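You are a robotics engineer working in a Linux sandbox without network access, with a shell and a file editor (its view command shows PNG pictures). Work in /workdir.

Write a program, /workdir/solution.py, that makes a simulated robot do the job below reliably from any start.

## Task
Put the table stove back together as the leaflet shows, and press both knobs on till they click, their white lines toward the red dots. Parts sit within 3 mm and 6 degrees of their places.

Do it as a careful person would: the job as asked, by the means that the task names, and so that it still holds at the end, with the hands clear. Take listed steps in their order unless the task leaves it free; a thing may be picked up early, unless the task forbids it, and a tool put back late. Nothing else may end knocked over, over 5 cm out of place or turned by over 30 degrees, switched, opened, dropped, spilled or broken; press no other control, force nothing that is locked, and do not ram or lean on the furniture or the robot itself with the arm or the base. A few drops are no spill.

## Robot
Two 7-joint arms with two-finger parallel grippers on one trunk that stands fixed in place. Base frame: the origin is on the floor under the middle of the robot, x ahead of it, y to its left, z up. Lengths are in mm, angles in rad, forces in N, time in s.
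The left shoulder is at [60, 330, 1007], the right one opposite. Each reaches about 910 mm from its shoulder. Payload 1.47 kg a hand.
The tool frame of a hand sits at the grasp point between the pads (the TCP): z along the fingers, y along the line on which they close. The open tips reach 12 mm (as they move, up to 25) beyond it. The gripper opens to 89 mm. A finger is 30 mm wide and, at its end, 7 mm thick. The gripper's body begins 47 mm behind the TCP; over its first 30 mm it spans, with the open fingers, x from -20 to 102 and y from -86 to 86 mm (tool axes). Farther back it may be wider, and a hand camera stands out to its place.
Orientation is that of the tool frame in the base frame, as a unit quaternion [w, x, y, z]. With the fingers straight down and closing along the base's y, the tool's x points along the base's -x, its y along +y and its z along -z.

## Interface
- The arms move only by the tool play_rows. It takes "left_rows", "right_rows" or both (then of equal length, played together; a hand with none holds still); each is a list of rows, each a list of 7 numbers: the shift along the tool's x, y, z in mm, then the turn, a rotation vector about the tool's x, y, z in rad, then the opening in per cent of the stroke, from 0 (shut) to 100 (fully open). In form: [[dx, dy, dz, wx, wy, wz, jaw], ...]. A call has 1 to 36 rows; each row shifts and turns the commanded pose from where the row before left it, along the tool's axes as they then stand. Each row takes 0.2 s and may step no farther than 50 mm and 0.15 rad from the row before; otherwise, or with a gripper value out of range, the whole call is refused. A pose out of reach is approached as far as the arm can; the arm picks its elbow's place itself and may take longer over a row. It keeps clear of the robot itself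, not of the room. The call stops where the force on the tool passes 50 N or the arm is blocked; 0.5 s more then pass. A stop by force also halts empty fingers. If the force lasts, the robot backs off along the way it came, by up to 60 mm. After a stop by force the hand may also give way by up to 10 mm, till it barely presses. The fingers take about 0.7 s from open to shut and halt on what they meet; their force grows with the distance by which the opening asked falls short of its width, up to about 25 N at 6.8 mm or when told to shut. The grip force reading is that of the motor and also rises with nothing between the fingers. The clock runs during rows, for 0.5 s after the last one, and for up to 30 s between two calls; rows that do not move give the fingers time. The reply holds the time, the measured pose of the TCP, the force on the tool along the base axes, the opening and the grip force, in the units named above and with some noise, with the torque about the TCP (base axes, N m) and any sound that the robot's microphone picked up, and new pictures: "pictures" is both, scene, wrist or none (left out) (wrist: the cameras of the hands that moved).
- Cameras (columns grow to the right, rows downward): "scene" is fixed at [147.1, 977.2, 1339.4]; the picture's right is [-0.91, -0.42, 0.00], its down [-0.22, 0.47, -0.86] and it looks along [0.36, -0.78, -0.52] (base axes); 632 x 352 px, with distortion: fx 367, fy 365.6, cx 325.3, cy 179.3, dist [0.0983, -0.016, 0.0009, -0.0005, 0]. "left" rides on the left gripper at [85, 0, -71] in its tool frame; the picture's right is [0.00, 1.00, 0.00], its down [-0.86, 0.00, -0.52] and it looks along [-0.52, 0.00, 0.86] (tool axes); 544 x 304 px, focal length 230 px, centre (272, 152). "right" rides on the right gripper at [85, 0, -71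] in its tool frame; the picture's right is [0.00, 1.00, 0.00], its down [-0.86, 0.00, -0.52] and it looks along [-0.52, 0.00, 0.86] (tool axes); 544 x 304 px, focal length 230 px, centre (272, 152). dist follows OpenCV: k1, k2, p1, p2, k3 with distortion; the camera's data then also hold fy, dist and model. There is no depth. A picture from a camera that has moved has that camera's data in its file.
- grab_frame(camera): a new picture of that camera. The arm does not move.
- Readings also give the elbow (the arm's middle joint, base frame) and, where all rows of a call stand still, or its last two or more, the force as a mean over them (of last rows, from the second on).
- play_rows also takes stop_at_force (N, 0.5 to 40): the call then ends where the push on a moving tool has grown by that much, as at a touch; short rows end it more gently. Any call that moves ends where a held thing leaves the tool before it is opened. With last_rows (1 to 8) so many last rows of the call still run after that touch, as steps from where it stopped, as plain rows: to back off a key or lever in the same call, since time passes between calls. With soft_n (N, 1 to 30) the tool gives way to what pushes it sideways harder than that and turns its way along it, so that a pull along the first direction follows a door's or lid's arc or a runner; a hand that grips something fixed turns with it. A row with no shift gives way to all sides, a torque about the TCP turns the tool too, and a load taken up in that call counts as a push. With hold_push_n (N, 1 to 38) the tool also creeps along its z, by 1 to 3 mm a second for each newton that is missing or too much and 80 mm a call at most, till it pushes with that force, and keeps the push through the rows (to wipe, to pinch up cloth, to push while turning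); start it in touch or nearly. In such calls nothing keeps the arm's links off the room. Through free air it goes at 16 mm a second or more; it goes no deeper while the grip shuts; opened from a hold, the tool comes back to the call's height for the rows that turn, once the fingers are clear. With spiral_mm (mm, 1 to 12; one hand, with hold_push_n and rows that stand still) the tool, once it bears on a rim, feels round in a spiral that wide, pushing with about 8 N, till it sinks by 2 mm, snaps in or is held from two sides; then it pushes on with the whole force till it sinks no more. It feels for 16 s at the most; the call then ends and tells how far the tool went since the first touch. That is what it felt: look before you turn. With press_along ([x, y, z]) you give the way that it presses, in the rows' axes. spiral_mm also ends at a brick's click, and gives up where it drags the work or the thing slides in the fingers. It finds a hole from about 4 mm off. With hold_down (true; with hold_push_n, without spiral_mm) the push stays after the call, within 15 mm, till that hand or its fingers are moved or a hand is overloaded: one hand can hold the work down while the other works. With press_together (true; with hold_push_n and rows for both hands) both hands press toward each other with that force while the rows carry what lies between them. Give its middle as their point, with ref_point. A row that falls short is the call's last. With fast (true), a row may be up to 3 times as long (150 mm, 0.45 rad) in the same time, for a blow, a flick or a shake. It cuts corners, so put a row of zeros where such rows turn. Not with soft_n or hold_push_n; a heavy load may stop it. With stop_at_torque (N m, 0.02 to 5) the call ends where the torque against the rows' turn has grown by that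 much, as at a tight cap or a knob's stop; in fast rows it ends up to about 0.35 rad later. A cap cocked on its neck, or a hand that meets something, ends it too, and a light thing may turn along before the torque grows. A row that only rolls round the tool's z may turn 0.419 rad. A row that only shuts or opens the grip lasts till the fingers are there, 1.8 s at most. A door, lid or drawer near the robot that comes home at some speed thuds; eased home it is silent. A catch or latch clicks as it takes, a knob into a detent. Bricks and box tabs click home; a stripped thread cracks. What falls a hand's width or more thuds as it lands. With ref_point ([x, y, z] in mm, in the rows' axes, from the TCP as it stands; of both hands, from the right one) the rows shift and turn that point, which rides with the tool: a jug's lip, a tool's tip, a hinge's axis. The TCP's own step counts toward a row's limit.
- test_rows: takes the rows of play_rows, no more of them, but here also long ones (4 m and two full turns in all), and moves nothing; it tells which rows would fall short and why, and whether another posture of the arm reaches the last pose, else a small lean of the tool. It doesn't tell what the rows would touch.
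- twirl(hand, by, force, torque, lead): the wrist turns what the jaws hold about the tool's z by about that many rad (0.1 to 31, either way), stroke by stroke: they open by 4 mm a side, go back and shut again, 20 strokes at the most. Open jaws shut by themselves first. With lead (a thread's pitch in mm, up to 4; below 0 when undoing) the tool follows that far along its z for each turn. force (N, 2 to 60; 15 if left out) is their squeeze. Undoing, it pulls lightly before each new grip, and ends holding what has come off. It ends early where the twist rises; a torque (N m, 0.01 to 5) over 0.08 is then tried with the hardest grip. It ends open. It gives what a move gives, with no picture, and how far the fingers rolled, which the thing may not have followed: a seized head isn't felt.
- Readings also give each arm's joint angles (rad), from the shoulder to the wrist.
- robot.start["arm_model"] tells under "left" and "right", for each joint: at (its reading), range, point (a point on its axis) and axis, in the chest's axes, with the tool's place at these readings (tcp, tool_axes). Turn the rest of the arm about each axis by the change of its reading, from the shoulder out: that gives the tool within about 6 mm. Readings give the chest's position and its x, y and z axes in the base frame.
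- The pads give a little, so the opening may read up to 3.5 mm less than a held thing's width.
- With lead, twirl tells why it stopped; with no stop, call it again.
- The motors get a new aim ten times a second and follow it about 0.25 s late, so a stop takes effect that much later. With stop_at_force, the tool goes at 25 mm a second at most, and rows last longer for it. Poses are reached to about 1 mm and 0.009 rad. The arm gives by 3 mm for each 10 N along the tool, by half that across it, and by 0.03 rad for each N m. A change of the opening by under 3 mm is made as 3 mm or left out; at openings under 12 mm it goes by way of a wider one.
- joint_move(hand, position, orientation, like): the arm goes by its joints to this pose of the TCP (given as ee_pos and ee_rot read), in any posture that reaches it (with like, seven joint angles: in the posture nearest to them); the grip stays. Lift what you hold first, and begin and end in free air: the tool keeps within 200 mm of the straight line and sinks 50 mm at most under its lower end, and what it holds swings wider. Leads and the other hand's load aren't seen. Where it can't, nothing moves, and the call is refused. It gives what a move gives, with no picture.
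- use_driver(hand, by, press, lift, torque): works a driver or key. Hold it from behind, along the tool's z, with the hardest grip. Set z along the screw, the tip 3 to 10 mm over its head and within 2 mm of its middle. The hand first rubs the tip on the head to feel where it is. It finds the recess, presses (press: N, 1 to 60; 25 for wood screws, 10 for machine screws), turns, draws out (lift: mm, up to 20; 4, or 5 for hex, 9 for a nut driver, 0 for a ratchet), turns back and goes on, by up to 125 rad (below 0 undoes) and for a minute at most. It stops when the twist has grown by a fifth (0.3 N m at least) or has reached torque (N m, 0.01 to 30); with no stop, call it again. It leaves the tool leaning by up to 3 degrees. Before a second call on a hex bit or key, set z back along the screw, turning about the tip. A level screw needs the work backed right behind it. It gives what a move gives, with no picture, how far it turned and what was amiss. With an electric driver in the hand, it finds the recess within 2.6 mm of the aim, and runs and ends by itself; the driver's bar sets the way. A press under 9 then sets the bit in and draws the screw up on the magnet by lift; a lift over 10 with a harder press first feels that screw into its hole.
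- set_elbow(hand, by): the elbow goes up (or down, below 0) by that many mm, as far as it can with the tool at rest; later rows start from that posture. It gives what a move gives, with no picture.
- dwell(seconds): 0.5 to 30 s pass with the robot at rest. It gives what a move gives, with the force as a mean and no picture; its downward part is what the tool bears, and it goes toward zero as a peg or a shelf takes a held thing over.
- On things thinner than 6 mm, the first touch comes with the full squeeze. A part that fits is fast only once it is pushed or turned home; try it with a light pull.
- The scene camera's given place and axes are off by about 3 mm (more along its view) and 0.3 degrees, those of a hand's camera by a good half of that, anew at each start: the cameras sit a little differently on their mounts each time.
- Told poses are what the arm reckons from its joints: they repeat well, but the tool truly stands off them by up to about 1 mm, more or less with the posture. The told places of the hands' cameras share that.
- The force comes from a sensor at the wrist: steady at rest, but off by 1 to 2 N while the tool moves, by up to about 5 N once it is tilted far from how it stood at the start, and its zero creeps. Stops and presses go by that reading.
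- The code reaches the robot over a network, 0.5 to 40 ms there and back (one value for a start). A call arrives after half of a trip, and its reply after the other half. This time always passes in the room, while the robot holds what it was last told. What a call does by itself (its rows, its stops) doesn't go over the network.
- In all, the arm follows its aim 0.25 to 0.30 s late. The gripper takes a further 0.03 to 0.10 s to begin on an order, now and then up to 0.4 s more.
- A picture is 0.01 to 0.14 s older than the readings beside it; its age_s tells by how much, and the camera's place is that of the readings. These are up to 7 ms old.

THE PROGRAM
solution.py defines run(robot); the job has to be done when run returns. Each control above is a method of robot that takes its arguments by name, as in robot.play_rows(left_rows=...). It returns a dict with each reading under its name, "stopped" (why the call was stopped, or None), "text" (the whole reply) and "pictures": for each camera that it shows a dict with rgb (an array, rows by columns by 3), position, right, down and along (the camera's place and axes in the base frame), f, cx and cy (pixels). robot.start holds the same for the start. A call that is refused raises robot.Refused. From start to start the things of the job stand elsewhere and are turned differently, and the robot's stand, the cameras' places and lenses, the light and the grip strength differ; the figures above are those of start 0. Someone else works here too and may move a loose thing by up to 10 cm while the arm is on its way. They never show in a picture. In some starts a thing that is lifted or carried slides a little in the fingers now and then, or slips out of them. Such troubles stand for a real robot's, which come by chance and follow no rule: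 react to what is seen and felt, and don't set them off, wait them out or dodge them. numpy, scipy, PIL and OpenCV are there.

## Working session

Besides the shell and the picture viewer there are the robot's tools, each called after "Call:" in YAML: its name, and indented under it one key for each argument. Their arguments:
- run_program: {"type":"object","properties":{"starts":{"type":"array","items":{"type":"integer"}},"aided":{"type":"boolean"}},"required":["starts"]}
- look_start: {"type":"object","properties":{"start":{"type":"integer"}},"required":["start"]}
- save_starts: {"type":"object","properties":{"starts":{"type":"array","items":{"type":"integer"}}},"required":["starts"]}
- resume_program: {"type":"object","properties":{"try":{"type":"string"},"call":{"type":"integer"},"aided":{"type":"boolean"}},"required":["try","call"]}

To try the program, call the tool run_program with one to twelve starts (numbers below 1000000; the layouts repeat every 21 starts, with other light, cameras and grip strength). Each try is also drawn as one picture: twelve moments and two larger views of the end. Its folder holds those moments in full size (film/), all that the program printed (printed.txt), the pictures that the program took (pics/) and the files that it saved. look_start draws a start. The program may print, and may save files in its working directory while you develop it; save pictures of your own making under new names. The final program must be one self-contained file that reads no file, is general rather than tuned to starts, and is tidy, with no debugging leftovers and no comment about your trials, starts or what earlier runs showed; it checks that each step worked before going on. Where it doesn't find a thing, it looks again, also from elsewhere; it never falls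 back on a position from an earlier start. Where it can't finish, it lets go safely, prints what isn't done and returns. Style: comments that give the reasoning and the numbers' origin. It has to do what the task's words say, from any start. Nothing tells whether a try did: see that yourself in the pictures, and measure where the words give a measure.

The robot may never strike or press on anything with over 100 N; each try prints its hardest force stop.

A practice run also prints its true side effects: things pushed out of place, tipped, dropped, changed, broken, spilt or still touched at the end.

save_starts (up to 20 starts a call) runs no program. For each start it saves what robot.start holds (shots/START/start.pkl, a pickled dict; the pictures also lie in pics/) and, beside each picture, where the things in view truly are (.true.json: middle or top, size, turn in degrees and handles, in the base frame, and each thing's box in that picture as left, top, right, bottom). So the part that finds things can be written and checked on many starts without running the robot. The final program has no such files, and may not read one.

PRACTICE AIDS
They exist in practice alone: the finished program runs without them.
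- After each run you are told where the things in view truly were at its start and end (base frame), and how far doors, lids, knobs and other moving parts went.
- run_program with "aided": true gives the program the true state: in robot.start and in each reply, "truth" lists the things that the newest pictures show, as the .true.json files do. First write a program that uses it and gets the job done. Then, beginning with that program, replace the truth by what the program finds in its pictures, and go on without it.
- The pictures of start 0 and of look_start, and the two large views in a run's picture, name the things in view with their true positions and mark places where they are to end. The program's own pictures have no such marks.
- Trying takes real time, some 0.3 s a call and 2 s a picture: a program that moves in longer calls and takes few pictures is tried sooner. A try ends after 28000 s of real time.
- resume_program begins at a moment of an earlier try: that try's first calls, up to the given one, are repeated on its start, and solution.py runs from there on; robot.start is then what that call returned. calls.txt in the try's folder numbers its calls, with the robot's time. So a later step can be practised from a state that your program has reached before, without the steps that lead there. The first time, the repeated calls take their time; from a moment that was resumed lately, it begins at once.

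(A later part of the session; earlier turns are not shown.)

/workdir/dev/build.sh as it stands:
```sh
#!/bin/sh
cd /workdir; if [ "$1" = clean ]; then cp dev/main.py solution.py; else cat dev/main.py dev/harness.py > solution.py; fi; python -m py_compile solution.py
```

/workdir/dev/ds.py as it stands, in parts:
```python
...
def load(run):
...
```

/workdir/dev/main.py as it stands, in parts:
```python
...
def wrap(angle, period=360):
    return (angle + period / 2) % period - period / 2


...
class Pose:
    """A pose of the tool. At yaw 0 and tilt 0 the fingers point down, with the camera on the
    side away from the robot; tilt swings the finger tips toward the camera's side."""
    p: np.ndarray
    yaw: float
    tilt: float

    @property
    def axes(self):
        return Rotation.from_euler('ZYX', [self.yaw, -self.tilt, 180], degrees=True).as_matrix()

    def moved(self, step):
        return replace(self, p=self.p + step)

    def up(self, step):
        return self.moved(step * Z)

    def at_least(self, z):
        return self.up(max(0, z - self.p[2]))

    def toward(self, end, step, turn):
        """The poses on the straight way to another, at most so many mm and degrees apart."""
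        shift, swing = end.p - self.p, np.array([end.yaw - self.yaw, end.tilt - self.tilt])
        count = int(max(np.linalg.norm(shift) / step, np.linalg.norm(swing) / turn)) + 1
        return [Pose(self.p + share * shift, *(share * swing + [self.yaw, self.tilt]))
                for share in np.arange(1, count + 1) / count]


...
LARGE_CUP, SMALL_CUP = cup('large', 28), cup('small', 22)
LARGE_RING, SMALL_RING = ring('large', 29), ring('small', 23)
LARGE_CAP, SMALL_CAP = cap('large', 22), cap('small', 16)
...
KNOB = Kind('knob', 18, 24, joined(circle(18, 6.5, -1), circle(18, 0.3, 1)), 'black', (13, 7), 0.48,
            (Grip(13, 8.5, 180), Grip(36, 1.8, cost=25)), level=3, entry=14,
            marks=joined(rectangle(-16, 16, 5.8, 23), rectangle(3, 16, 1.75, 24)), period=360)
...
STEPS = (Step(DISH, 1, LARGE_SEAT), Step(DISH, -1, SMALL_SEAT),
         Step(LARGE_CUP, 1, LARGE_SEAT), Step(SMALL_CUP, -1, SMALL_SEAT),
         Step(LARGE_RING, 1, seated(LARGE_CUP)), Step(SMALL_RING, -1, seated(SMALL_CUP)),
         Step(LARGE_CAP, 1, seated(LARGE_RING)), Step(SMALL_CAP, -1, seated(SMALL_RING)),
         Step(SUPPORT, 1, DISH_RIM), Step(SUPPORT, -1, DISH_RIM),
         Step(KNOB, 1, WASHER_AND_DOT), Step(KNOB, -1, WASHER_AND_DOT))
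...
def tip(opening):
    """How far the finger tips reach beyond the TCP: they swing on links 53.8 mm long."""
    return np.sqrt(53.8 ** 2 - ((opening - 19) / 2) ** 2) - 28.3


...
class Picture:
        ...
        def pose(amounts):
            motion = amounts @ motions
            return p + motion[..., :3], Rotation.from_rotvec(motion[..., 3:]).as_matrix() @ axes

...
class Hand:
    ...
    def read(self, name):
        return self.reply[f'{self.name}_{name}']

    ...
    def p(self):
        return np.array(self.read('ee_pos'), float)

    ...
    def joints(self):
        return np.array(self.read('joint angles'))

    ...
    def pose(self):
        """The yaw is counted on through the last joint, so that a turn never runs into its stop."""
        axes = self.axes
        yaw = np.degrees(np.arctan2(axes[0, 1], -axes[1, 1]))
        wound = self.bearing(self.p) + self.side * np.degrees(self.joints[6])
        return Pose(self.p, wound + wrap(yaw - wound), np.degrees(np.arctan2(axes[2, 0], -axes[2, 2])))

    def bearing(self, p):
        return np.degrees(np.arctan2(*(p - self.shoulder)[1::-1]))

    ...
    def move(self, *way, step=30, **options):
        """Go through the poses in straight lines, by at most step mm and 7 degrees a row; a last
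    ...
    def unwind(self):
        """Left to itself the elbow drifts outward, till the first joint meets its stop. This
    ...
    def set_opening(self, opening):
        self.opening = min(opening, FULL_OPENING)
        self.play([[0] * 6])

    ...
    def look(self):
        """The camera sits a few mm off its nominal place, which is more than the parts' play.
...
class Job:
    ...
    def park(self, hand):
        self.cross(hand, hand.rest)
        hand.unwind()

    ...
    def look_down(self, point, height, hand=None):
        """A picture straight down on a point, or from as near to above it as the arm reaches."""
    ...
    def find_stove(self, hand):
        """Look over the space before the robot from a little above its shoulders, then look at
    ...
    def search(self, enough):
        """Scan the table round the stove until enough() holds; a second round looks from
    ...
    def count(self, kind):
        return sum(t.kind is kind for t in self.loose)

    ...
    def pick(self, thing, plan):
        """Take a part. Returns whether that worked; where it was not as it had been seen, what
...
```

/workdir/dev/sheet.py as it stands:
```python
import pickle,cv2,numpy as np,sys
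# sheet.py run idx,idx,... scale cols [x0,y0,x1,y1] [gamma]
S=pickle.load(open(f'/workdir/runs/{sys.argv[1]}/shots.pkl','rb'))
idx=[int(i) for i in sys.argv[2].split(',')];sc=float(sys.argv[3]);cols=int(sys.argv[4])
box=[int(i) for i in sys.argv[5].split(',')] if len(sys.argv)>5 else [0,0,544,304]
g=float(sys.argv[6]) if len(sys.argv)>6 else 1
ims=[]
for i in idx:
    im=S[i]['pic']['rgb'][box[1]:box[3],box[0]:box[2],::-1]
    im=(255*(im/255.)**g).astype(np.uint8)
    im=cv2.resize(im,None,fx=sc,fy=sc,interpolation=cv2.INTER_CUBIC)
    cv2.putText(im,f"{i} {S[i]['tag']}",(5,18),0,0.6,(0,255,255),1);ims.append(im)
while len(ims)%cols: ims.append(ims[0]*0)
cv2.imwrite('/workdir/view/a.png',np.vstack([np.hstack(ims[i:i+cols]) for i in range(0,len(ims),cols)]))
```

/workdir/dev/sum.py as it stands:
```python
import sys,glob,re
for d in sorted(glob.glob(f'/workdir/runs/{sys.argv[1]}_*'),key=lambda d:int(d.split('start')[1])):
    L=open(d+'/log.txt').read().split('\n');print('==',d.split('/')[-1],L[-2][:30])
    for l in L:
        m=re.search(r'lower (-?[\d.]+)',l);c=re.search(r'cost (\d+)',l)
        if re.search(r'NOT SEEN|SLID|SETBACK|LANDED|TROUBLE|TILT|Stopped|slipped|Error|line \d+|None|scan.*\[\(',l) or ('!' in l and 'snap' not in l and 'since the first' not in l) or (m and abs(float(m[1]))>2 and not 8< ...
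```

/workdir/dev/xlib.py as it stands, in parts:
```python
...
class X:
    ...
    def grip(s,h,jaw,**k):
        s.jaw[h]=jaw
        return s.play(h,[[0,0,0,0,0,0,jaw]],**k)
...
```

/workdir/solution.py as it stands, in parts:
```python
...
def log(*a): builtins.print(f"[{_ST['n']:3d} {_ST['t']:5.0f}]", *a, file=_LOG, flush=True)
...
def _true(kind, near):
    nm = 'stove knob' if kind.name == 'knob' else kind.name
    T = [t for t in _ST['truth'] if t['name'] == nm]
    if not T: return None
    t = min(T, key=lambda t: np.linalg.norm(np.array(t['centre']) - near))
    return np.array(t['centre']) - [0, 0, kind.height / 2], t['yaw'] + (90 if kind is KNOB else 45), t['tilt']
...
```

Call:
run_program:
  starts: [4,11,17,23,26,32,33,34,35,36]
  aided: true

```text
start 4: the program ran to its end; ended at 426 s after 199 calls; force stops 0; side effects: none; picture: runs/022_start4/film.png
truly, at the start (base frame, mm): drip dish middle [591.0, 287.0, 746.0], turned 42.0 degrees; large burner cup middle [485.0, 104.0, 752.0], turned 115.0 degrees; large burner ring middle [514.0, -50.0, 748.0], turned -88.0 degrees; large burner cap middle [507.0, -300.0, 748.0], turned 13.0 degrees; pan support middle [805.0, 255.0, 769.0], turned -149.0 degrees; drip dish middle [585.0, -544.0, 746.0], turned -83.0 degrees; small burner cup middle [510.0, -186.0, 752.0], turned -82.0 degrees; small burner ring middle [493.0, -385.0, 748.0], turned 115.0 degrees; small burner cap middle [531.0, -128.0, 748.0], turned -93.0 degrees; pan support middle [809.0, -533.0, 769.0], turned -56.0 degrees; stove knob middle [568.0, 128.0, 752.0], turned -85.0 degrees; stove knob middle [664.0, -428.0, 752.0], turned 79.0 degrees; table stove middle [701.0, -150.0, 783.0], turned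 -90.0 degrees
truly, at the end (base frame, mm): drip dish middle [712.0, -23.0, 818.0], turned 13.0 degrees; large burner cup middle [713.0, -22.0, 826.0], turned 114.0 degrees; large burner ring middle [713.0, -21.0, 840.0], turned -88.0 degrees; large burner cap middle [513.0, -215.0, 748.0], turned -6.0 degrees; pan support middle [805.0, 255.0, 769.0], turned -149.0 degrees; drip dish middle [712.0, -278.0, 818.0], turned -69.0 degrees; small burner cup middle [712.0, -278.0, 826.0], turned -112.0 degrees; small burner ring middle [712.0, -277.0, 840.0], turned 68.0 degrees; small burner cap middle [531.0, -128.0, 748.0], turned -93.0 degrees; pan support middle [809.0, -533.0, 769.0], turned -56.0 degrees; stove knob middle [568.0, 128.0, 752.0], turned -85.0 degrees; stove knob middle [664.0, -428.0, 752.0], turned 79.0 degrees
A small burner ring slipped out of the fingers.
A large burner cap slipped out of the fingers.
Stopped: the large burner cap on the left could not be put in place. Not done: large burner cap on the left, small burner cap on the right, pan support on the left, pan support on the right, knob on the left, knob on the right

start 11: the program ran to its end; ended at 449 s after 212 calls; force stops 0; side effects: none; picture: runs/022_start11/film.png
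truly, at the start (base frame, mm): drip dish middle [565.0, 316.0, 746.0], turned 107.0 degrees; large burner cup middle [457.0, 135.0, 752.0], turned -90.0 degrees; large burner ring middle [453.0, 52.0, 748.0], turned -103.0 degrees; large burner cap middle [455.0, -393.0, 748.0], turned -141.0 degrees; pan support middle [839.0, 379.0, 769.0], turned 124.0 degrees; drip dish middle [476.0, -540.0, 746.0], turned -93.0 degrees; small burner cup middle [465.0, -98.0, 752.0], turned -41.0 degrees; small burner ring middle [422.0, -264.0, 748.0], turned 148.0 degrees; small burner cap middle [481.0, -34.0, 748.0], turned 1.0 degrees; pan support middle [651.0, -468.0, 769.0], turned 95.0 degrees; stove knob middle [421.0, 266.0, 752.0], turned -150.0 degrees; stove knob middle [577.0, -324.0, 752.0], turned 23.0 degrees; table stove middle [651.0, -50.0, 783.0], turned -90.0 degrees
truly, at the end (base frame, mm): drip dish middle [662.0, 78.0, 818.0], turned 76.0 degrees; large burner cup middle [663.0, 78.0, 826.0], turned -75.0 degrees; large burner ring middle [664.0, 78.0, 840.0], turned -103.0 degrees; large burner cap middle [664.0, 79.0, 849.0], turned -80.0 degrees; pan support middle [662.0, 79.0, 841.0], turned 90.0 degrees; drip dish middle [662.0, -177.0, 818.0], turned -48.0 degrees; small burner cup middle [662.0, -177.0, 826.0], turned -56.0 degrees; small burner ring middle [663.0, -178.0, 840.0], turned 150.0 degrees; small burner cap middle [663.0, -177.0, 849.0], turned -164.0 degrees; pan support middle [662.0, -178.0, 841.0], turned 180.0 degrees; stove knob middle [560.0, -14.0, 826.0], turned -90.0 degrees; stove knob middle [560.0, -86.0, 826.0], turned -90.0 degrees
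A large burner cap slipped out of the fingers.
The stove is together, and both knobs have clicked.

start 17: the program ran to its end; ended at 472 s after 218 calls; force stops 0; side effects: none; picture: runs/022_start17/film.png
truly, at the start (base frame, mm): drip dish middle [530.0, 374.0, 746.0], turned -158.0 degrees; large burner cup middle [432.0, 177.0, 752.0], turned -85.0 degrees; large burner ring middle [467.0, 102.0, 748.0], turned 179.0 degrees; large burner cap middle [439.0, -347.0, 748.0], turned 0.0 degrees; pan support middle [781.0, 419.0, 769.0], turned -148.0 degrees; drip dish middle [572.0, -455.0, 746.0], turned -111.0 degrees; small burner cup middle [472.0, -39.0, 752.0], turned 3.0 degrees; small burner ring middle [437.0, -123.0, 748.0], turned -91.0 degrees; small burner cap middle [422.0, 32.0, 748.0], turned -4.0 degrees; pan support middle [829.0, -345.0, 769.0], turned 0.0 degrees; stove knob middle [426.0, 248.0, 752.0], turned 177.0 degrees; stove knob middle [531.0, -301.0, 752.0], turned -96.0 degrees; table stove middle [651.0, 0.0, 783.0], turned -90.0 degrees
truly, at the end (base frame, mm): drip dish middle [663.0, 128.0, 818.0], turned -172.0 degrees; large burner cup middle [662.0, 128.0, 826.0], turned -56.0 degrees; large burner ring middle [662.0, 129.0, 840.0], turned -30.0 degrees; large burner cap middle [663.0, 130.0, 849.0], turned 30.0 degrees; pan support middle [663.0, 127.0, 841.0], turned -180.0 degrees; drip dish middle [662.0, -127.0, 818.0], turned -85.0 degrees; pan support middle [662.0, -127.0, 841.0], turned 90.0 degrees; stove knob middle [560.0, 36.0, 826.0], turned -90.0 degrees; stove knob middle [560.0, -36.0, 826.0], turned -90.0 degrees
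A large burner ring slipped out of the fingers.
The stove is together, and both knobs have clicked.

start 23: the program ran to its end; ended at 468 s after 212 calls; force stops 0; side effects: none; picture: runs/022_start23/film.png
truly, at the start (base frame, mm): drip dish middle [477.0, 312.0, 746.0], turned -98.0 degrees; large burner cup middle [471.0, 87.0, 752.0], turned -88.0 degrees; large burner ring middle [447.0, -1.0, 748.0], turned -176.0 degrees; large burner cap middle [447.0, -283.0, 748.0], turned -152.0 degrees; pan support middle [684.0, 351.0, 769.0], turned 51.0 degrees; drip dish middle [540.0, -529.0, 746.0], turned 171.0 degrees; small burner cup middle [472.0, -202.0, 752.0], turned -12.0 degrees; small burner ring middle [434.0, -77.0, 748.0], turned -98.0 degrees; small burner cap middle [705.0, 187.0, 748.0], turned -171.0 degrees; pan support middle [773.0, -486.0, 769.0], turned -143.0 degrees; stove knob middle [573.0, 204.0, 752.0], turned -82.0 degrees; stove knob middle [501.0, -390.0, 752.0], turned -73.0 degrees; table stove middle [651.0, -100.0, 783.0], turned -90.0 degrees
truly, at the end (base frame, mm): drip dish middle [663.0, 28.0, 818.0], turned -128.0 degrees; large burner cup middle [662.0, 27.0, 826.0], turned 47.0 degrees; large burner ring middle [663.0, 27.0, 840.0], turned -164.0 degrees; large burner cap middle [663.0, 28.0, 849.0], turned -122.0 degrees; pan support middle [662.0, 27.0, 841.0], turned 0.0 degrees; drip dish middle [662.0, -227.0, 818.0], turned -144.0 degrees; pan support middle [662.0, -227.0, 841.0], turned -90.0 degrees; stove knob middle [560.0, -64.0, 826.0], turned -90.0 degrees
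The stove is together, and both knobs have clicked.

start 26: the program ran to its end; ended at 465 s after 209 calls; force stops 0; side effects: none; picture: runs/022_start26/film.png
truly, at the start (base frame, mm): drip dish middle [496.0, 361.0, 746.0], turned -90.0 degrees; large burner cup middle [463.0, 141.0, 752.0], turned -100.0 degrees; large burner ring middle [464.0, 50.0, 748.0], turned -100.0 degrees; large burner cap middle [472.0, -213.0, 748.0], turned 22.0 degrees; pan support middle [751.0, 327.0, 769.0], turned 16.0 degrees; drip dish middle [509.0, -535.0, 746.0], turned -8.0 degrees; small burner cup middle [459.0, -104.0, 752.0], turned -82.0 degrees; small burner ring middle [529.0, -332.0, 748.0], turned -71.0 degrees; small burner cap middle [423.0, -40.0, 748.0], turned 80.0 degrees; pan support middle [704.0, -460.0, 769.0], turned 69.0 degrees; stove knob middle [446.0, 252.0, 752.0], turned 106.0 degrees; stove knob middle [452.0, -287.0, 752.0], turned -180.0 degrees; table stove middle [651.0, -50.0, 783.0], turned -90.0 degrees
truly, at the end (base frame, mm): drip dish middle [662.0, 77.0, 818.0], turned -119.0 degrees; large burner cup middle [662.0, 77.0, 826.0], turned -101.0 degrees; large burner ring middle [662.0, 77.0, 840.0], turned -101.0 degrees; large burner cap middle [662.0, 78.0, 849.0], turned 157.0 degrees; pan support middle [663.0, 77.0, 841.0], turned 0.0 degrees; drip dish middle [663.0, -177.0, 818.0], turned 37.0 degrees; small burner cup middle [662.0, -178.0, 826.0], turned -96.0 degrees; small burner ring middle [662.0, -178.0, 840.0], turned 19.0 degrees; small burner cap middle [662.0, -177.0, 849.0], turned 50.0 degrees; pan support middle [662.0, -177.0, 841.0], turned 90.0 degrees; stove knob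 middle [560.0, -14.0, 826.0], turned -90.0 degrees; stove knob middle [560.0, -86.0, 826.0], turned -90.0 degrees
The stove is together, and both knobs have clicked.

start 32: the program ran to its end; ended at 422 s after 199 calls; force stops 0; side effects: none; picture: runs/022_start32/film.png
truly, at the start (base frame, mm): drip dish middle [565.0, 316.0, 746.0], turned 107.0 degrees; large burner cup middle [457.0, 135.0, 752.0], turned -90.0 degrees; large burner ring middle [453.0, 52.0, 748.0], turned -103.0 degrees; large burner cap middle [455.0, -393.0, 748.0], turned -141.0 degrees; pan support middle [839.0, 379.0, 769.0], turned 124.0 degrees; drip dish middle [476.0, -540.0, 746.0], turned -93.0 degrees; small burner cup middle [465.0, -98.0, 752.0], turned -41.0 degrees; small burner ring middle [422.0, -264.0, 748.0], turned 148.0 degrees; small burner cap middle [481.0, -34.0, 748.0], turned 1.0 degrees; pan support middle [651.0, -468.0, 769.0], turned 95.0 degrees; stove knob middle [421.0, 266.0, 752.0], turned -150.0 degrees; stove knob middle [577.0, -324.0, 752.0], turned 23.0 degrees; table stove middle [651.0, -50.0, 783.0], turned -90.0 degrees
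truly, at the end (base frame, mm): drip dish middle [662.0, 77.0, 818.0], turned 77.0 degrees; large burner cup middle [663.0, 77.0, 826.0], turned -75.0 degrees; large burner ring middle [663.0, 77.0, 840.0], turned -104.0 degrees; large burner cap middle [664.0, 77.0, 849.0], turned -96.0 degrees; pan support middle [662.0, 77.0, 841.0], turned 90.0 degrees; drip dish middle [662.0, -177.0, 818.0], turned -49.0 degrees; small burner cup middle [662.0, -177.0, 826.0], turned -56.0 degrees; small burner ring middle [663.0, -177.0, 840.0], turned 149.0 degrees; small burner cap middle [662.0, -177.0, 849.0], turned -164.0 degrees; pan support middle [662.0, -178.0, 841.0], turned -180.0 degrees; stove knob middle [560.0, -14.0, 826.0], turned -90.0 degrees; stove knob middle [560.0, -86.0, 826.0], turned -90.0 degrees
The stove is together, and both knobs have clicked.

start 33: the program ran to its end; ended at 429 s after 199 calls; force stops 0; side effects: none; picture: runs/022_start33/film.png
truly, at the start (base frame, mm): drip dish middle [588.0, 303.0, 746.0], turned -56.0 degrees; large burner cup middle [503.0, 62.0, 752.0], turned -86.0 degrees; large burner ring middle [510.0, -25.0, 748.0], turned 163.0 degrees; large burner cap middle [490.0, -232.0, 748.0], turned -90.0 degrees; pan support middle [811.0, 261.0, 769.0], turned -82.0 degrees; drip dish middle [513.0, -587.0, 746.0], turned 39.0 degrees; small burner cup middle [512.0, -141.0, 752.0], turned 108.0 degrees; small burner ring middle [495.0, -302.0, 748.0], turned -94.0 degrees; small burner cap middle [619.0, -430.0, 748.0], turned -126.0 degrees; pan support middle [733.0, -583.0, 769.0], turned 49.0 degrees; stove knob middle [486.0, 139.0, 752.0], turned -168.0 degrees; stove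 knob middle [520.0, -373.0, 752.0], turned -84.0 degrees
truly, at the end (base frame, mm): drip dish middle [712.0, 27.0, 818.0], turned -86.0 degrees; large burner cup middle [712.0, 28.0, 826.0], turned -102.0 degrees; large burner ring middle [713.0, 28.0, 840.0], turned 163.0 degrees; large burner cap middle [713.0, 27.0, 849.0], turned -59.0 degrees; pan support middle [712.0, 27.0, 841.0], turned -90.0 degrees; drip dish middle [713.0, -228.0, 818.0], turned 84.0 degrees; small burner cup middle [712.0, -228.0, 826.0], turned 91.0 degrees; small burner ring middle [713.0, -227.0, 840.0], turned -120.0 degrees; small burner cap middle [714.0, -227.0, 849.0], turned -97.0 degrees; pan support middle [713.0, -229.0, 841.0], turned 90.0 degrees; stove knob middle [610.0, -64.0, 826.0], turned -90.0 degrees; stove knob middle [610.0, -136.0, 826.0], turned -90.0 degrees
The stove is together, and both knobs have clicked.

start 34: the program ran to its end; ended at 425 s after 203 calls; force stops 0; side effects: none; picture: runs/022_start34/film.png
truly, at the start (base frame, mm): drip dish middle [487.0, 465.0, 746.0], turned 51.0 degrees; large burner cup middle [443.0, 139.0, 752.0], turned 120.0 degrees; large burner ring middle [458.0, 45.0, 748.0], turned -97.0 degrees; large burner cap middle [458.0, -178.0, 748.0], turned -76.0 degrees; pan support middle [707.0, 363.0, 769.0], turned -58.0 degrees; drip dish middle [487.0, -485.0, 746.0], turned 165.0 degrees; small burner cup middle [462.0, -105.0, 752.0], turned 170.0 degrees; small burner ring middle [471.0, -336.0, 748.0], turned -105.0 degrees; small burner cap middle [473.0, -23.0, 748.0], turned 177.0 degrees; pan support middle [680.0, -439.0, 769.0], turned -166.0 degrees; stove knob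 middle [460.0, 263.0, 752.0], turned -129.0 degrees; stove knob middle [436.0, -267.0, 752.0], turned -77.0 degrees; table stove middle [651.0, -50.0, 783.0], turned -90.0 degrees
truly, at the end (base frame, mm): drip dish middle [662.0, 78.0, 818.0], turned 7.0 degrees; large burner cup middle [663.0, 78.0, 826.0], turned 119.0 degrees; large burner ring middle [664.0, 78.0, 840.0], turned -97.0 degrees; large burner cap middle [664.0, 77.0, 849.0], turned -75.0 degrees; pan support middle [661.0, 79.0, 841.0], turned -90.0 degrees; drip dish middle [662.0, -177.0, 818.0], turned -164.0 degrees; small burner cup middle [663.0, -178.0, 826.0], turned 154.0 degrees; small burner ring middle [663.0, -179.0, 840.0], turned -90.0 degrees; small burner cap middle [663.0, -179.0, 849.0], turned 26.0 degrees; pan support middle [663.0, -178.0, 841.0], turned -90.0 degrees; stove knob middle [560.0, -14.0, 826.0], turned -89.0 degrees; stove knob middle [560.0, -86.0, 826.0], turned -90.0 degrees
The stove is together, and both knobs have clicked.

start 35: the program ran to its end; ended at 466 s after 209 calls; force stops 0; side effects: none; picture: runs/022_start35/film.png
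truly, at the start (base frame, mm): drip dish middle [576.0, 460.0, 746.0], turned 152.0 degrees; large burner cup middle [468.0, 154.0, 752.0], turned -92.0 degrees; large burner ring middle [511.0, 65.0, 748.0], turned -74.0 degrees; large burner cap middle [523.0, -111.0, 748.0], turned -104.0 degrees; pan support middle [829.0, 381.0, 769.0], turned 51.0 degrees; drip dish middle [534.0, -407.0, 746.0], turned -82.0 degrees; small burner cup middle [488.0, -12.0, 752.0], turned -100.0 degrees; small burner ring middle [520.0, -186.0, 748.0], turned -81.0 degrees; small burner cap middle [532.0, 165.0, 748.0], turned 163.0 degrees; pan support middle [724.0, -441.0, 769.0], turned -9.0 degrees; stove knob middle [529.0, 238.0, 752.0], turned 155.0 degrees; stove knob middle [498.0, -294.0, 752.0], turned 73.0 degrees; table stove middle [701.0, 0.0, 783.0], turned -90.0 degrees
truly, at the end (base frame, mm): drip dish middle [713.0, 127.0, 818.0], turned 122.0 degrees; large burner cup middle [712.0, 127.0, 826.0], turned -77.0 degrees; large burner ring middle [712.0, 127.0, 840.0], turned -59.0 degrees; large burner cap middle [712.0, 126.0, 849.0], turned 61.0 degrees; pan support middle [713.0, 128.0, 841.0], turned 0.0 degrees; drip dish middle [712.0, -127.0, 818.0], turned -52.0 degrees; small burner cup middle [712.0, -128.0, 826.0], turned -114.0 degrees; small burner ring middle [713.0, -128.0, 840.0], turned -35.0 degrees; small burner cap middle [713.0, -127.0, 849.0], turned 133.0 degrees; pan support middle [711.0, -127.0, 841.0], turned 90.0 degrees; stove knob middle [610.0, 36.0, 826.0], turned -91.0 degrees; stove knob middle [610.0, -36.0, 826.0], turned -90.0 degrees
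The stove is together, and both knobs have clicked.

start 36: the program ran to its end; ended at 472 s after 223 calls; force stops 0; side effects: none; picture: runs/022_start36/film.png
truly, at the start (base frame, mm): drip dish middle [526.0, 496.0, 746.0], turned -145.0 degrees; large burner cup middle [472.0, 240.0, 752.0], turned -91.0 degrees; large burner ring middle [453.0, 156.0, 748.0], turned -83.0 degrees; large burner cap middle [451.0, -75.0, 748.0], turned -70.0 degrees; pan support middle [770.0, 481.0, 769.0], turned -94.0 degrees; drip dish middle [477.0, -351.0, 746.0], turned 92.0 degrees; small burner cup middle [427.0, 0.0, 752.0], turned -95.0 degrees; small burner ring middle [431.0, -153.0, 748.0], turned -90.0 degrees; small burner cap middle [445.0, 333.0, 748.0], turned 65.0 degrees; pan support middle [716.0, -378.0, 769.0], turned 14.0 degrees; stove knob middle [580.0, 346.0, 752.0], turned 50.0 degrees; stove knob middle [436.0, -221.0, 752.0], turned -59.0 degrees; table stove middle [652.0, 50.0, 783.0], turned -90.0 degrees
truly, at the end (base frame, mm): drip dish middle [663.0, 178.0, 818.0], turned -175.0 degrees; large burner cup middle [662.0, 178.0, 826.0], turned 60.0 degrees; large burner ring middle [663.0, 177.0, 840.0], turned -68.0 degrees; large burner cap middle [663.0, 176.0, 849.0], turned -40.0 degrees; pan support middle [662.0, 178.0, 841.0], turned 180.0 degrees; drip dish middle [663.0, -78.0, 818.0], turned 122.0 degrees; small burner cup middle [662.0, -78.0, 826.0], turned -110.0 degrees; small burner ring middle [663.0, -78.0, 840.0], turned -91.0 degrees; small burner cap middle [663.0, -78.0, 849.0], turned 35.0 degrees; pan support middle [662.0, -79.0, 841.0], turned 90.0 degrees; stove knob middle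 [560.0, 86.0, 826.0], turned -90.0 degrees; stove knob middle [560.0, 14.0, 826.0], turned -91.0 degrees
A small burner ring slipped out of the fingers.
The stove is together, and both knobs have clicked.
```

```bash
cd /workdir; python dev/sum.py 022 190 | grep -v "scan #"; sed -n '/LANDED large burner cap/,$p' runs/022_start4/log.txt | cut -c1-200 | head -24
```

```text
== 022_start4 [199   426] cpu 47.998110891
[104   237]    ! play_rows ['stopped in row 5 (right hand): the held thing left the tool; the commanded pose is now the measured one']
[104   237] SETBACK it slipped out
[104   237] PRINT A small burner ring slipped out of the fingers.
[105   238] LANDED small burner ring from [-145. -234.  -36.] at [-141. -217.  -72.] tilt 0
[128   277]    ! play_rows ['stopped in row 7 (right hand): the held thing left the tool; the commanded pose is now the measured one']
[128   277] SETBACK it did not get over its place
[128   277] PRINT A large burner cap slipped out of the fingers.
[129   278] LANDED large burner cap from [-97. -97.  12.] at [-120.  -61.  -72.] tilt 180
[134   286]   see #40 match 0.71 shift [2.1 2.6] err [ 3.   1.6 -0.3] TILT 180
[136   289]   see #41 match 0.56 shift [1.1 0.5] err [ 4.1  2.1 -0.3] TILT 180
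[143   300]   see #43 match 0.71 shift [ 2.8 -0.3] err [ 3.3 -0.7 -0.3] TILT 180
[145   303]   see #44 match 0.52 shift [ 1.5 -1. ] err [ 4.8 -1.7 -0.3] TILT 180
[155   331]   see #46 match 0.72 shift [-3.8  1.4] err [-3.4  1.6 -0.3] TILT 180
[157   334]   see #47 match 0.57 shift [-2.3  1.5] err [-5.7  3.1 -0.3] TILT 180
[163   354]   see #49 match 0.78 shift [ 0.8 -0.7] err [ 1.3 -1.1 -0.3] TILT 180
[165   356]   see #50 match 0.63 shift [ 0.  -0.4] err [ 1.3 -1.5 -0.3] TILT 180
[172   374]   see #52 match 0.7 shift [2.3 1.4] err [ 3.1  1.  -0.3] TILT 180
[174   377]   see #53 match 0.6 shift [1.6 0.4] err [ 4.7  1.3 -0.3] TILT 180
[181   389]   see #55 match 0.73 shift [ 2.6 -0.8] err [ 3.1 -1.  -0.3] TILT 180
[183   392]   see #56 match 0.47 shift [ 1.6 -0. ] err [ 4.7 -1.  -0.3] TILT 180
[188   398] plan large burner cap [ 514.3 -216.4  739.7] right cost 48 w 44 out 0 tilt 10 yaw 165>30
[190   406]   see #58 match 0.74 shift [-3.5  0.9] err [-3.3  1.5 -0.3] TILT 180
[192   410]   see #59 match 0.53 shift [-0.4  1. ] err [-3.7  2.5 -0.3] TILT 180
[197   420] PRINT Stopped: the large burner cap on the left could not be put in place. Not done: large burner cap on the left, small burner cap on the right, pan support on the left, pan sup
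== 022_start11 [212   449] cpu 31.249444993
[114   252]    ! play_rows ['stopped in row 5 (right hand): the held thing left the tool; the commanded pose is now the measured one']
[114   252] SETBACK it slipped out
[114   252] PRINT A large burner cap slipped out of the fingers.
[115   253] LANDED large burner cap from [-131. -342.  -36.] at [-136. -358.  -72.] tilt 0
== 022_start17 [218   472] cpu 34.083951197
[ 90   215]    ! play_rows ['stopped in row 5 (left hand): the held thing left the tool; the commanded pose is now the measured one']
[ 90   215] SETBACK it slipped out
[ 90   215] PRINT A large burner ring slipped out of the fingers.
[ 91   215] LANDED large burner ring from [-122.  104.  -36.] at [-121.  102.  -71.] tilt 0
[157   349]   peek #47 [0.89, 0.5] seat [ 0.6 -0.   0. ] sunk [6.6] w 4.7 left slide [-0.2  0.8 -3.7] tilt 3 SLID
[159   353]   lower -2.8 [-0.6, 0.3, 1.3]
== 022_start23 [212   468] cpu 32.199256721
[197   437]   lower 4.1 [-1.0, -1.4, 0.6]
[200   445]   peek #57 [0.92, 0.78] seat [0.2 0.7 0. ] sunk [3.3] w 12.9 left slide [ 0.4 -0.4  0.7] tilt 1 SLID
== 022_start26 [209   465] cpu 31.18515688
== 022_start32 [199   422] cpu 27.980985439
[155   334]   peek #46 [0.82, 0.45] seat [-0.1  0.7  0. ] sunk [6.1] w 4.8 left slide [-1.3 -0.1 -1.4] tilt 4 SLID
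[170   361]   peek #50 [0.91, 0.72] seat [0.1 0.4 0. ] sunk [3.9] w 12.7 left slide [ 0.5  0.4 -0.3] tilt 1 SLID
[172   366]   lower 2.2 [0.2, 0.9, -0.4]
== 022_start33 [199   428] cpu 28.01316248900
[ 74   176]   lower 10.1 [-0.1, -0.2, -0.3]
[170   367]   peek #51 [0.92, 0.8] seat [ 0.1 -0.   0. ] sunk [3.4] w 12.8 left slide [-0.4  0.2  1. ] tilt 1 SLID
== 022_start34 [203   425] cpu 26.890451848
[146   318]   peek #43 [0.9, 0.45] seat [ 0.5 -0.4  0. ] sunk [5.] w 4.7 left slide [-2.3 -0.1 -1.6] tilt 4 SLID
== 022_start35 [209   466] cpu 28.88244074
== 022_start36 [223   472] cpu 36.282200499
[106   241]    ! play_rows ['stopped in row 7 (right hand): the held thing left the tool; the commanded pose is now the measured one']
[106   241] SETBACK it did not get over its place
[106   241] PRINT A small burner ring slipped out of the fingers.
[107   242] LANDED small burner ring from [ -98. -188.   13.] at [-100. -204.  -72.] tilt 0
[114   258]   see #34 match 0.16 shift [5.8 4.9] NOT SEEN err [ 58.2 -15.8  -0.1]
[179   384]   peek #54 [0.83, 0.44] seat [ 0.7 -0.3  0. ] sunk [8.8] w 4.8 left slide [-2.6  0.5 -2.7] tilt 6 SLID
[181   388]   lower -2.3 [-1.4, -0.3, 2.7]
[129   278] LANDED large burner cap from [-97. -97.  12.] at [-120.  -61.  -72.] tilt 180
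[132   281] scan #39 [ 540. -247.] 6 []
[132   281] plan large burner cap [ 517.9 -211.9  739.7] right cost 19 w 44 out 0 tilt 10 yaw 30>30
[134   286]   see #40 match 0.71 shift [2.1 2.6] err [ 3.   1.6 -0.3] TILT 180
[136   289]   see #41 match 0.56 shift [1.1 0.5] err [ 4.1  2.1 -0.3] TILT 180
[141   296] scan #42 [ 518. -212.] 6 []
[141   296] plan large burner cap [ 511.5 -201.5  739.7] right cost 20 w 44 out 0 tilt 10 yaw -15>30
[143   300]   see #43 match 0.71 shift [ 2.8 -0.3] err [ 3.3 -0.7 -0.3] TILT 180
[145   303]   see #44 match 0.52 shift [ 1.5 -1. ] err [ 4.8 -1.7 -0.3] TILT 180
[150   310] scan #45 [ 512. -201.] 6 []
[150   310] plan large burner cap [ 507.4 -214.8  739.7] right cost 27 w 44 out 0 tilt 10 yaw 150>30
[155   331]   see #46 match 0.72 shift [-3.8  1.4] err [-3.4  1.6 -0.3] TILT 180
[157   334]   see #47 match 0.57 shift [-2.3  1.5] err [-5.7  3.1 -0.3] TILT 180
[160   342] scan #48 [ 507. -215.] 6 []
[160   342] plan large burner cap [ 507.4 -215.3  739.7] left cost 31 w 44 out 0 tilt 30 yaw -60>-30
[163   354]   see #49 match 0.78 shift [ 0.8 -0.7] err [ 1.3 -1.1 -0.3] TILT 180
[165   356]   see #50 match 0.63 shift [ 0.  -0.4] err [ 1.3 -1.5 -0.3] TILT 180
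[170   368] scan #51 [ 507. -215.] 6 []
[170   368] plan large burner cap [ 509.7 -217.4  739.7] right cost 39 w 44 out 0 tilt 10 yaw 30>30
[172   374]   see #52 match 0.7 shift [2.3 1.4] err [ 3.1  1.  -0.3] TILT 180
[174   377]   see #53 match 0.6 shift [1.6 0.4] err [ 4.7  1.3 -0.3] TILT 180
[179   384] scan #54 [ 510. -217.] 6 []
[179   384] plan large burner cap [ 512.5 -217.3  739.7] right cost 40 w 44 out 0 tilt 10 yaw -15>30
[181   389]   see #55 match 0.73 shift [ 2.6 -0.8] err [ 3.1 -1.  -0.3] TILT 180
```

```bash
cd /workdir; cp dev/main.py dev/main_v2.py; python dev/sheet.py 022_start4 39,40,41,49,50,55 2 3 160,60,400,260 0.6; python - <<'E'
s=open('dev/main.py').read()
def rep(a,b,n=1):
    global s
    assert s.count(a)>=1, a
    if n==1: assert s.count(a)==1, (s.count(a), a)
    s=s.replace(a,b)
a=s.index('    """A pose of the tool.'); b=s.index("    def moved(self")
s=s[:a]+'''    """A pose of the tool. With all angles 0 the fingers point down, with the camera on the side
    away from the robot. Tilt swings the finger tips toward the camera's side; roll raises one
    finger over the other."""
    p: np.ndarray
    yaw: float
    tilt: float
    roll: float = 0

    @classmethod
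    def of(cls, p, axes, near):
        """Of all yaws that are whole turns apart, this takes the one near the given."""
        yaw, roll, dip = Rotation.from_matrix(axes * [1, -1, -1]).as_euler('ZXY', degrees=True)
        return cls(p, near + wrap(yaw - near), -dip, roll)

    @property
    def angles(self):
        return np.array([self.yaw, self.tilt, self.roll])

    @property
    def axes(self):
        return Rotation.from_euler('ZXY', [self.yaw, self.roll, -self.tilt], degrees=True).as_matrix() * [1, -1, -1]

'''+s[b:]
rep("""        shift, swing = end.p - self.p, np.array([end.yaw - self.yaw, end.tilt - self.tilt])
""","""        shift, swing = end.p - self.p, end.angles - self.angles
""")
rep("""        return [Pose(self.p + share * shift, *(share * swing + [self.yaw, self.tilt]))
                for share in np.arange(1, count + 1) / count]
""","""        return [Pose(self.p + k / count * shift, *(self.angles + k / count * swing)) for k in range(1, count + 1)]
""")
rep("""        axes = self.axes
        yaw = np.degrees(np.arctan2(axes[0, 1], -axes[1, 1]))
        wound = self.bearing(self.p) + self.side * np.degrees(self.joints[6])
        return Pose(self.p, wound + wrap(yaw - wound), np.degrees(np.arctan2(axes[2, 0], -axes[2, 2])))
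""","""        return Pose.of(self.p, self.axes, self.bearing(self.p) + self.side * np.degrees(self.joints[6]))
""")
open('dev/main.py','w').write(s)
E
dev/build.sh; cat >> solution.py <<'E'

def _assemble(job):
    for hand in job.hands: job.park(hand)
    for hand in job.hands: job.find_stove(hand)
    job.search(lambda: len(job.loose) == len(STEPS))
    M = np.array([450., 0, 930])
    for kind, low in ((LARGE_CUP, 13.5), (SMALL_CUP, 13.5), (LARGE_RING, 7.5), (SMALL_RING, 7.5), (LARGE_CAP, 8), (SMALL_CAP, 8), (KNOB, 7.5)):
        _ST['step'] = kind.name
        thing = min((t for t in job.loose if t.kind is kind), key=lambda t: abs(t.p[1]))
        plan = job.plan(thing, thing)
        if not job.pick(thing, plan): continue
        a = plan.hand; b = [h for h in job.hands if h is not a][0]
        foot = job.load.foot
        pa = Pose(M, -90 * a.side, 90 + plan.tilt); pa = pa.moved(-pa.axes @ foot)
        a.move(a.pose.at_least(930), pa); log('A', a.pose, np.degrees(a.joints))
        # B's tips reach to 1 mm from the body's underside
        depth = low - 2.5 if kind is not KNOB else 5.5
        w = {LARGE_CUP: 33, SMALL_CUP: 25, LARGE_RING: 39, SMALL_RING: 27, LARGE_CAP: 19, SMALL_CAP: 19, KNOB: 36}[kind]
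        b.opening = w + 12
        pb = Pose(M, -90 * b.side, 90); pb = pb.moved(pb.axes @ [0, 0, depth - tip(w)])
        b.move(pb.moved(-70 * pb.axes[:, 2])); log('B', b.pose, np.degrees(b.joints))
        b.look()
        r = b.move(pb.moved(-20 * pb.axes[:, 2]), pb, step=4, stop_at_force=5); log('stop', r, b.p - pb.p)
        b.set_opening(0); log('width', kind.name, b.read('gripper_width'), b.read('ft_force'))
        a.set_opening(plan.grip.width + 12); a.move(pa.moved(-80 * pa.axes[:, 2]), a.rest); a.unwind()
        b.set_opening(0); log('width', b.read('gripper_width'), b.read('ft_force'))
        job.load = None
        down = Pose(thing.p + (kind.height - depth + tip(w)) * Z, b.bearing(thing.p), 0)
        b.move(down.at_least(930), down.up(15)); b.move(down.up(-4), step=2, stop_at_force=5); log('down', b.p - down.p)
        b.set_opening(w + 12); b.move(b.pose.up(45)); b.look(); log(_true(kind, thing.p))
        job.look_down(thing.p, 150, b); job.look_down(thing.p - [30, 40, 0], 230, b)
        job.loose.append(replace(thing, kind=replace(kind, name='junk')))
        job.park(b)
Job.assemble = _assemble
E
```

```text
(no output)
```

View /workdir/view/a.png

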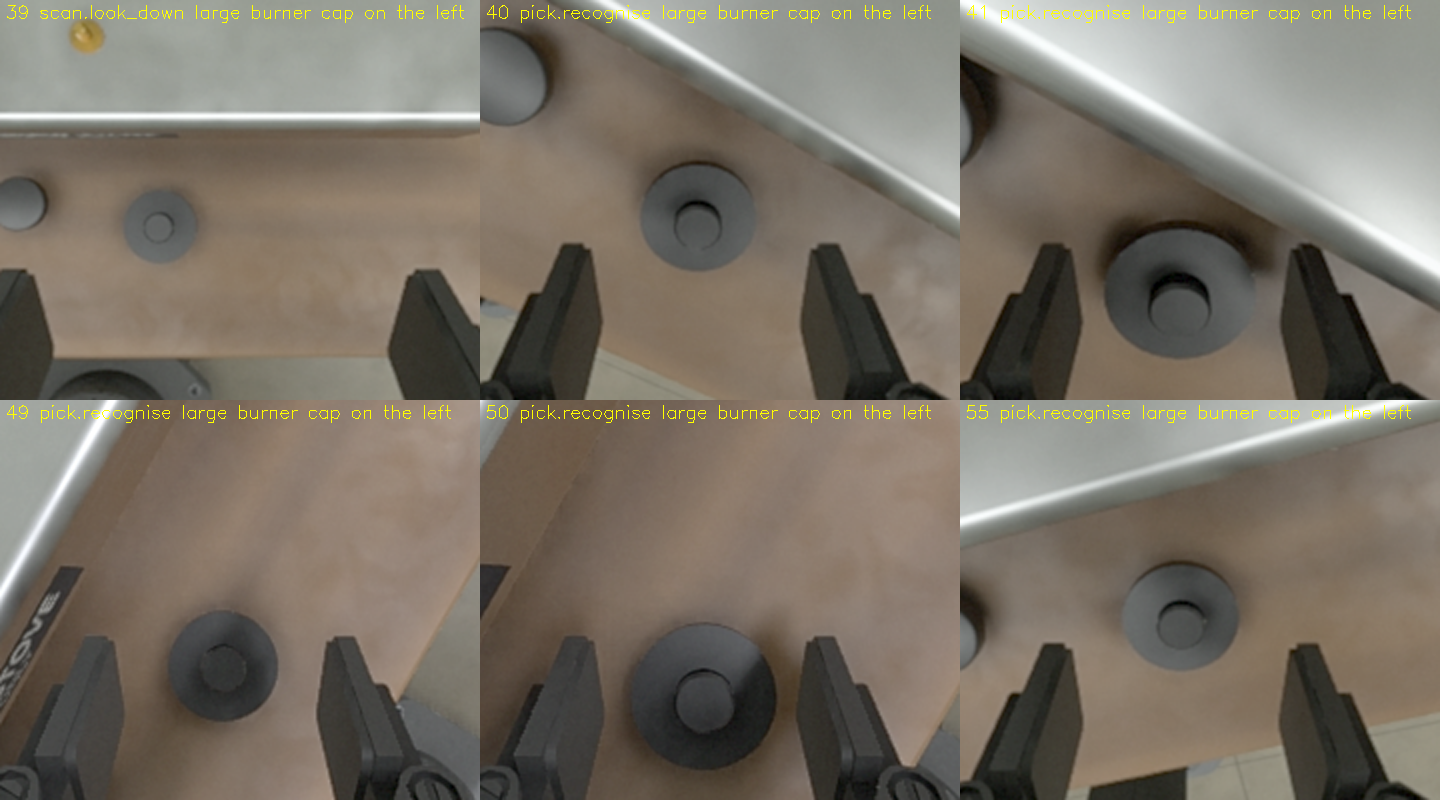

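Call:
run_program:
  starts: [8]
  aided: true

```text
start 8: the program ran to its end; ended at 537 s after 212 calls; force stops 1, the hardest at 50 N; side effects: stove cap small on the floor; picture: runs/023_start8/film.png
truly, at the start (base frame, mm): drip dish middle [567.0, 354.0, 746.0], turned -2.0 degrees; large burner cup middle [443.0, 132.0, 752.0], turned -82.0 degrees; large burner ring middle [464.0, 48.0, 748.0], turned -168.0 degrees; large burner cap middle [470.0, -161.0, 748.0], turned 33.0 degrees; pan support middle [829.0, 348.0, 769.0], turned -90.0 degrees; drip dish middle [489.0, -489.0, 746.0], turned -12.0 degrees; small burner cup middle [451.0, -94.0, 752.0], turned -92.0 degrees; small burner ring middle [478.0, -247.0, 748.0], turned -92.0 degrees; small burner cap middle [432.0, -28.0, 748.0], turned -22.0 degrees; pan support middle [686.0, -491.0, 769.0], turned 74.0 degrees; stove knob middle [459.0, 284.0, 752.0], turned -58.0 degrees; stove knob middle [433.0, -356.0, 752.0], turned 108.0 degrees; table stove middle [651.0, -50.0, 783.0], turned -90.0 degrees
truly, at the end (base frame, mm): drip dish middle [567.0, 354.0, 746.0], turned -2.0 degrees; large burner cup middle [447.0, 121.0, 752.0], turned 95.0 degrees; large burner ring middle [462.0, 48.0, 748.0], turned 179.0 degrees; large burner cap middle [469.0, -162.0, 748.0], turned -40.0 degrees; pan support middle [829.0, 348.0, 769.0], turned -90.0 degrees; drip dish middle [489.0, -489.0, 746.0], turned -12.0 degrees; small burner cup middle [450.0, -95.0, 752.0], turned 78.0 degrees; small burner ring middle [471.0, 6.0, 750.0], turned -69.0 degrees; small burner cap middle [367.0, -116.0, 8.0], turned 96.0 degrees; pan support middle [686.0, -491.0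, 769.0], turned 74.0 degrees; stove knob middle [421.0, 187.0, 752.0], turned 1.0 degrees; stove knob middle [433.0, -356.0, 752.0], turned 108.0 degrees
The stove is together, and both knobs have clicked.
```

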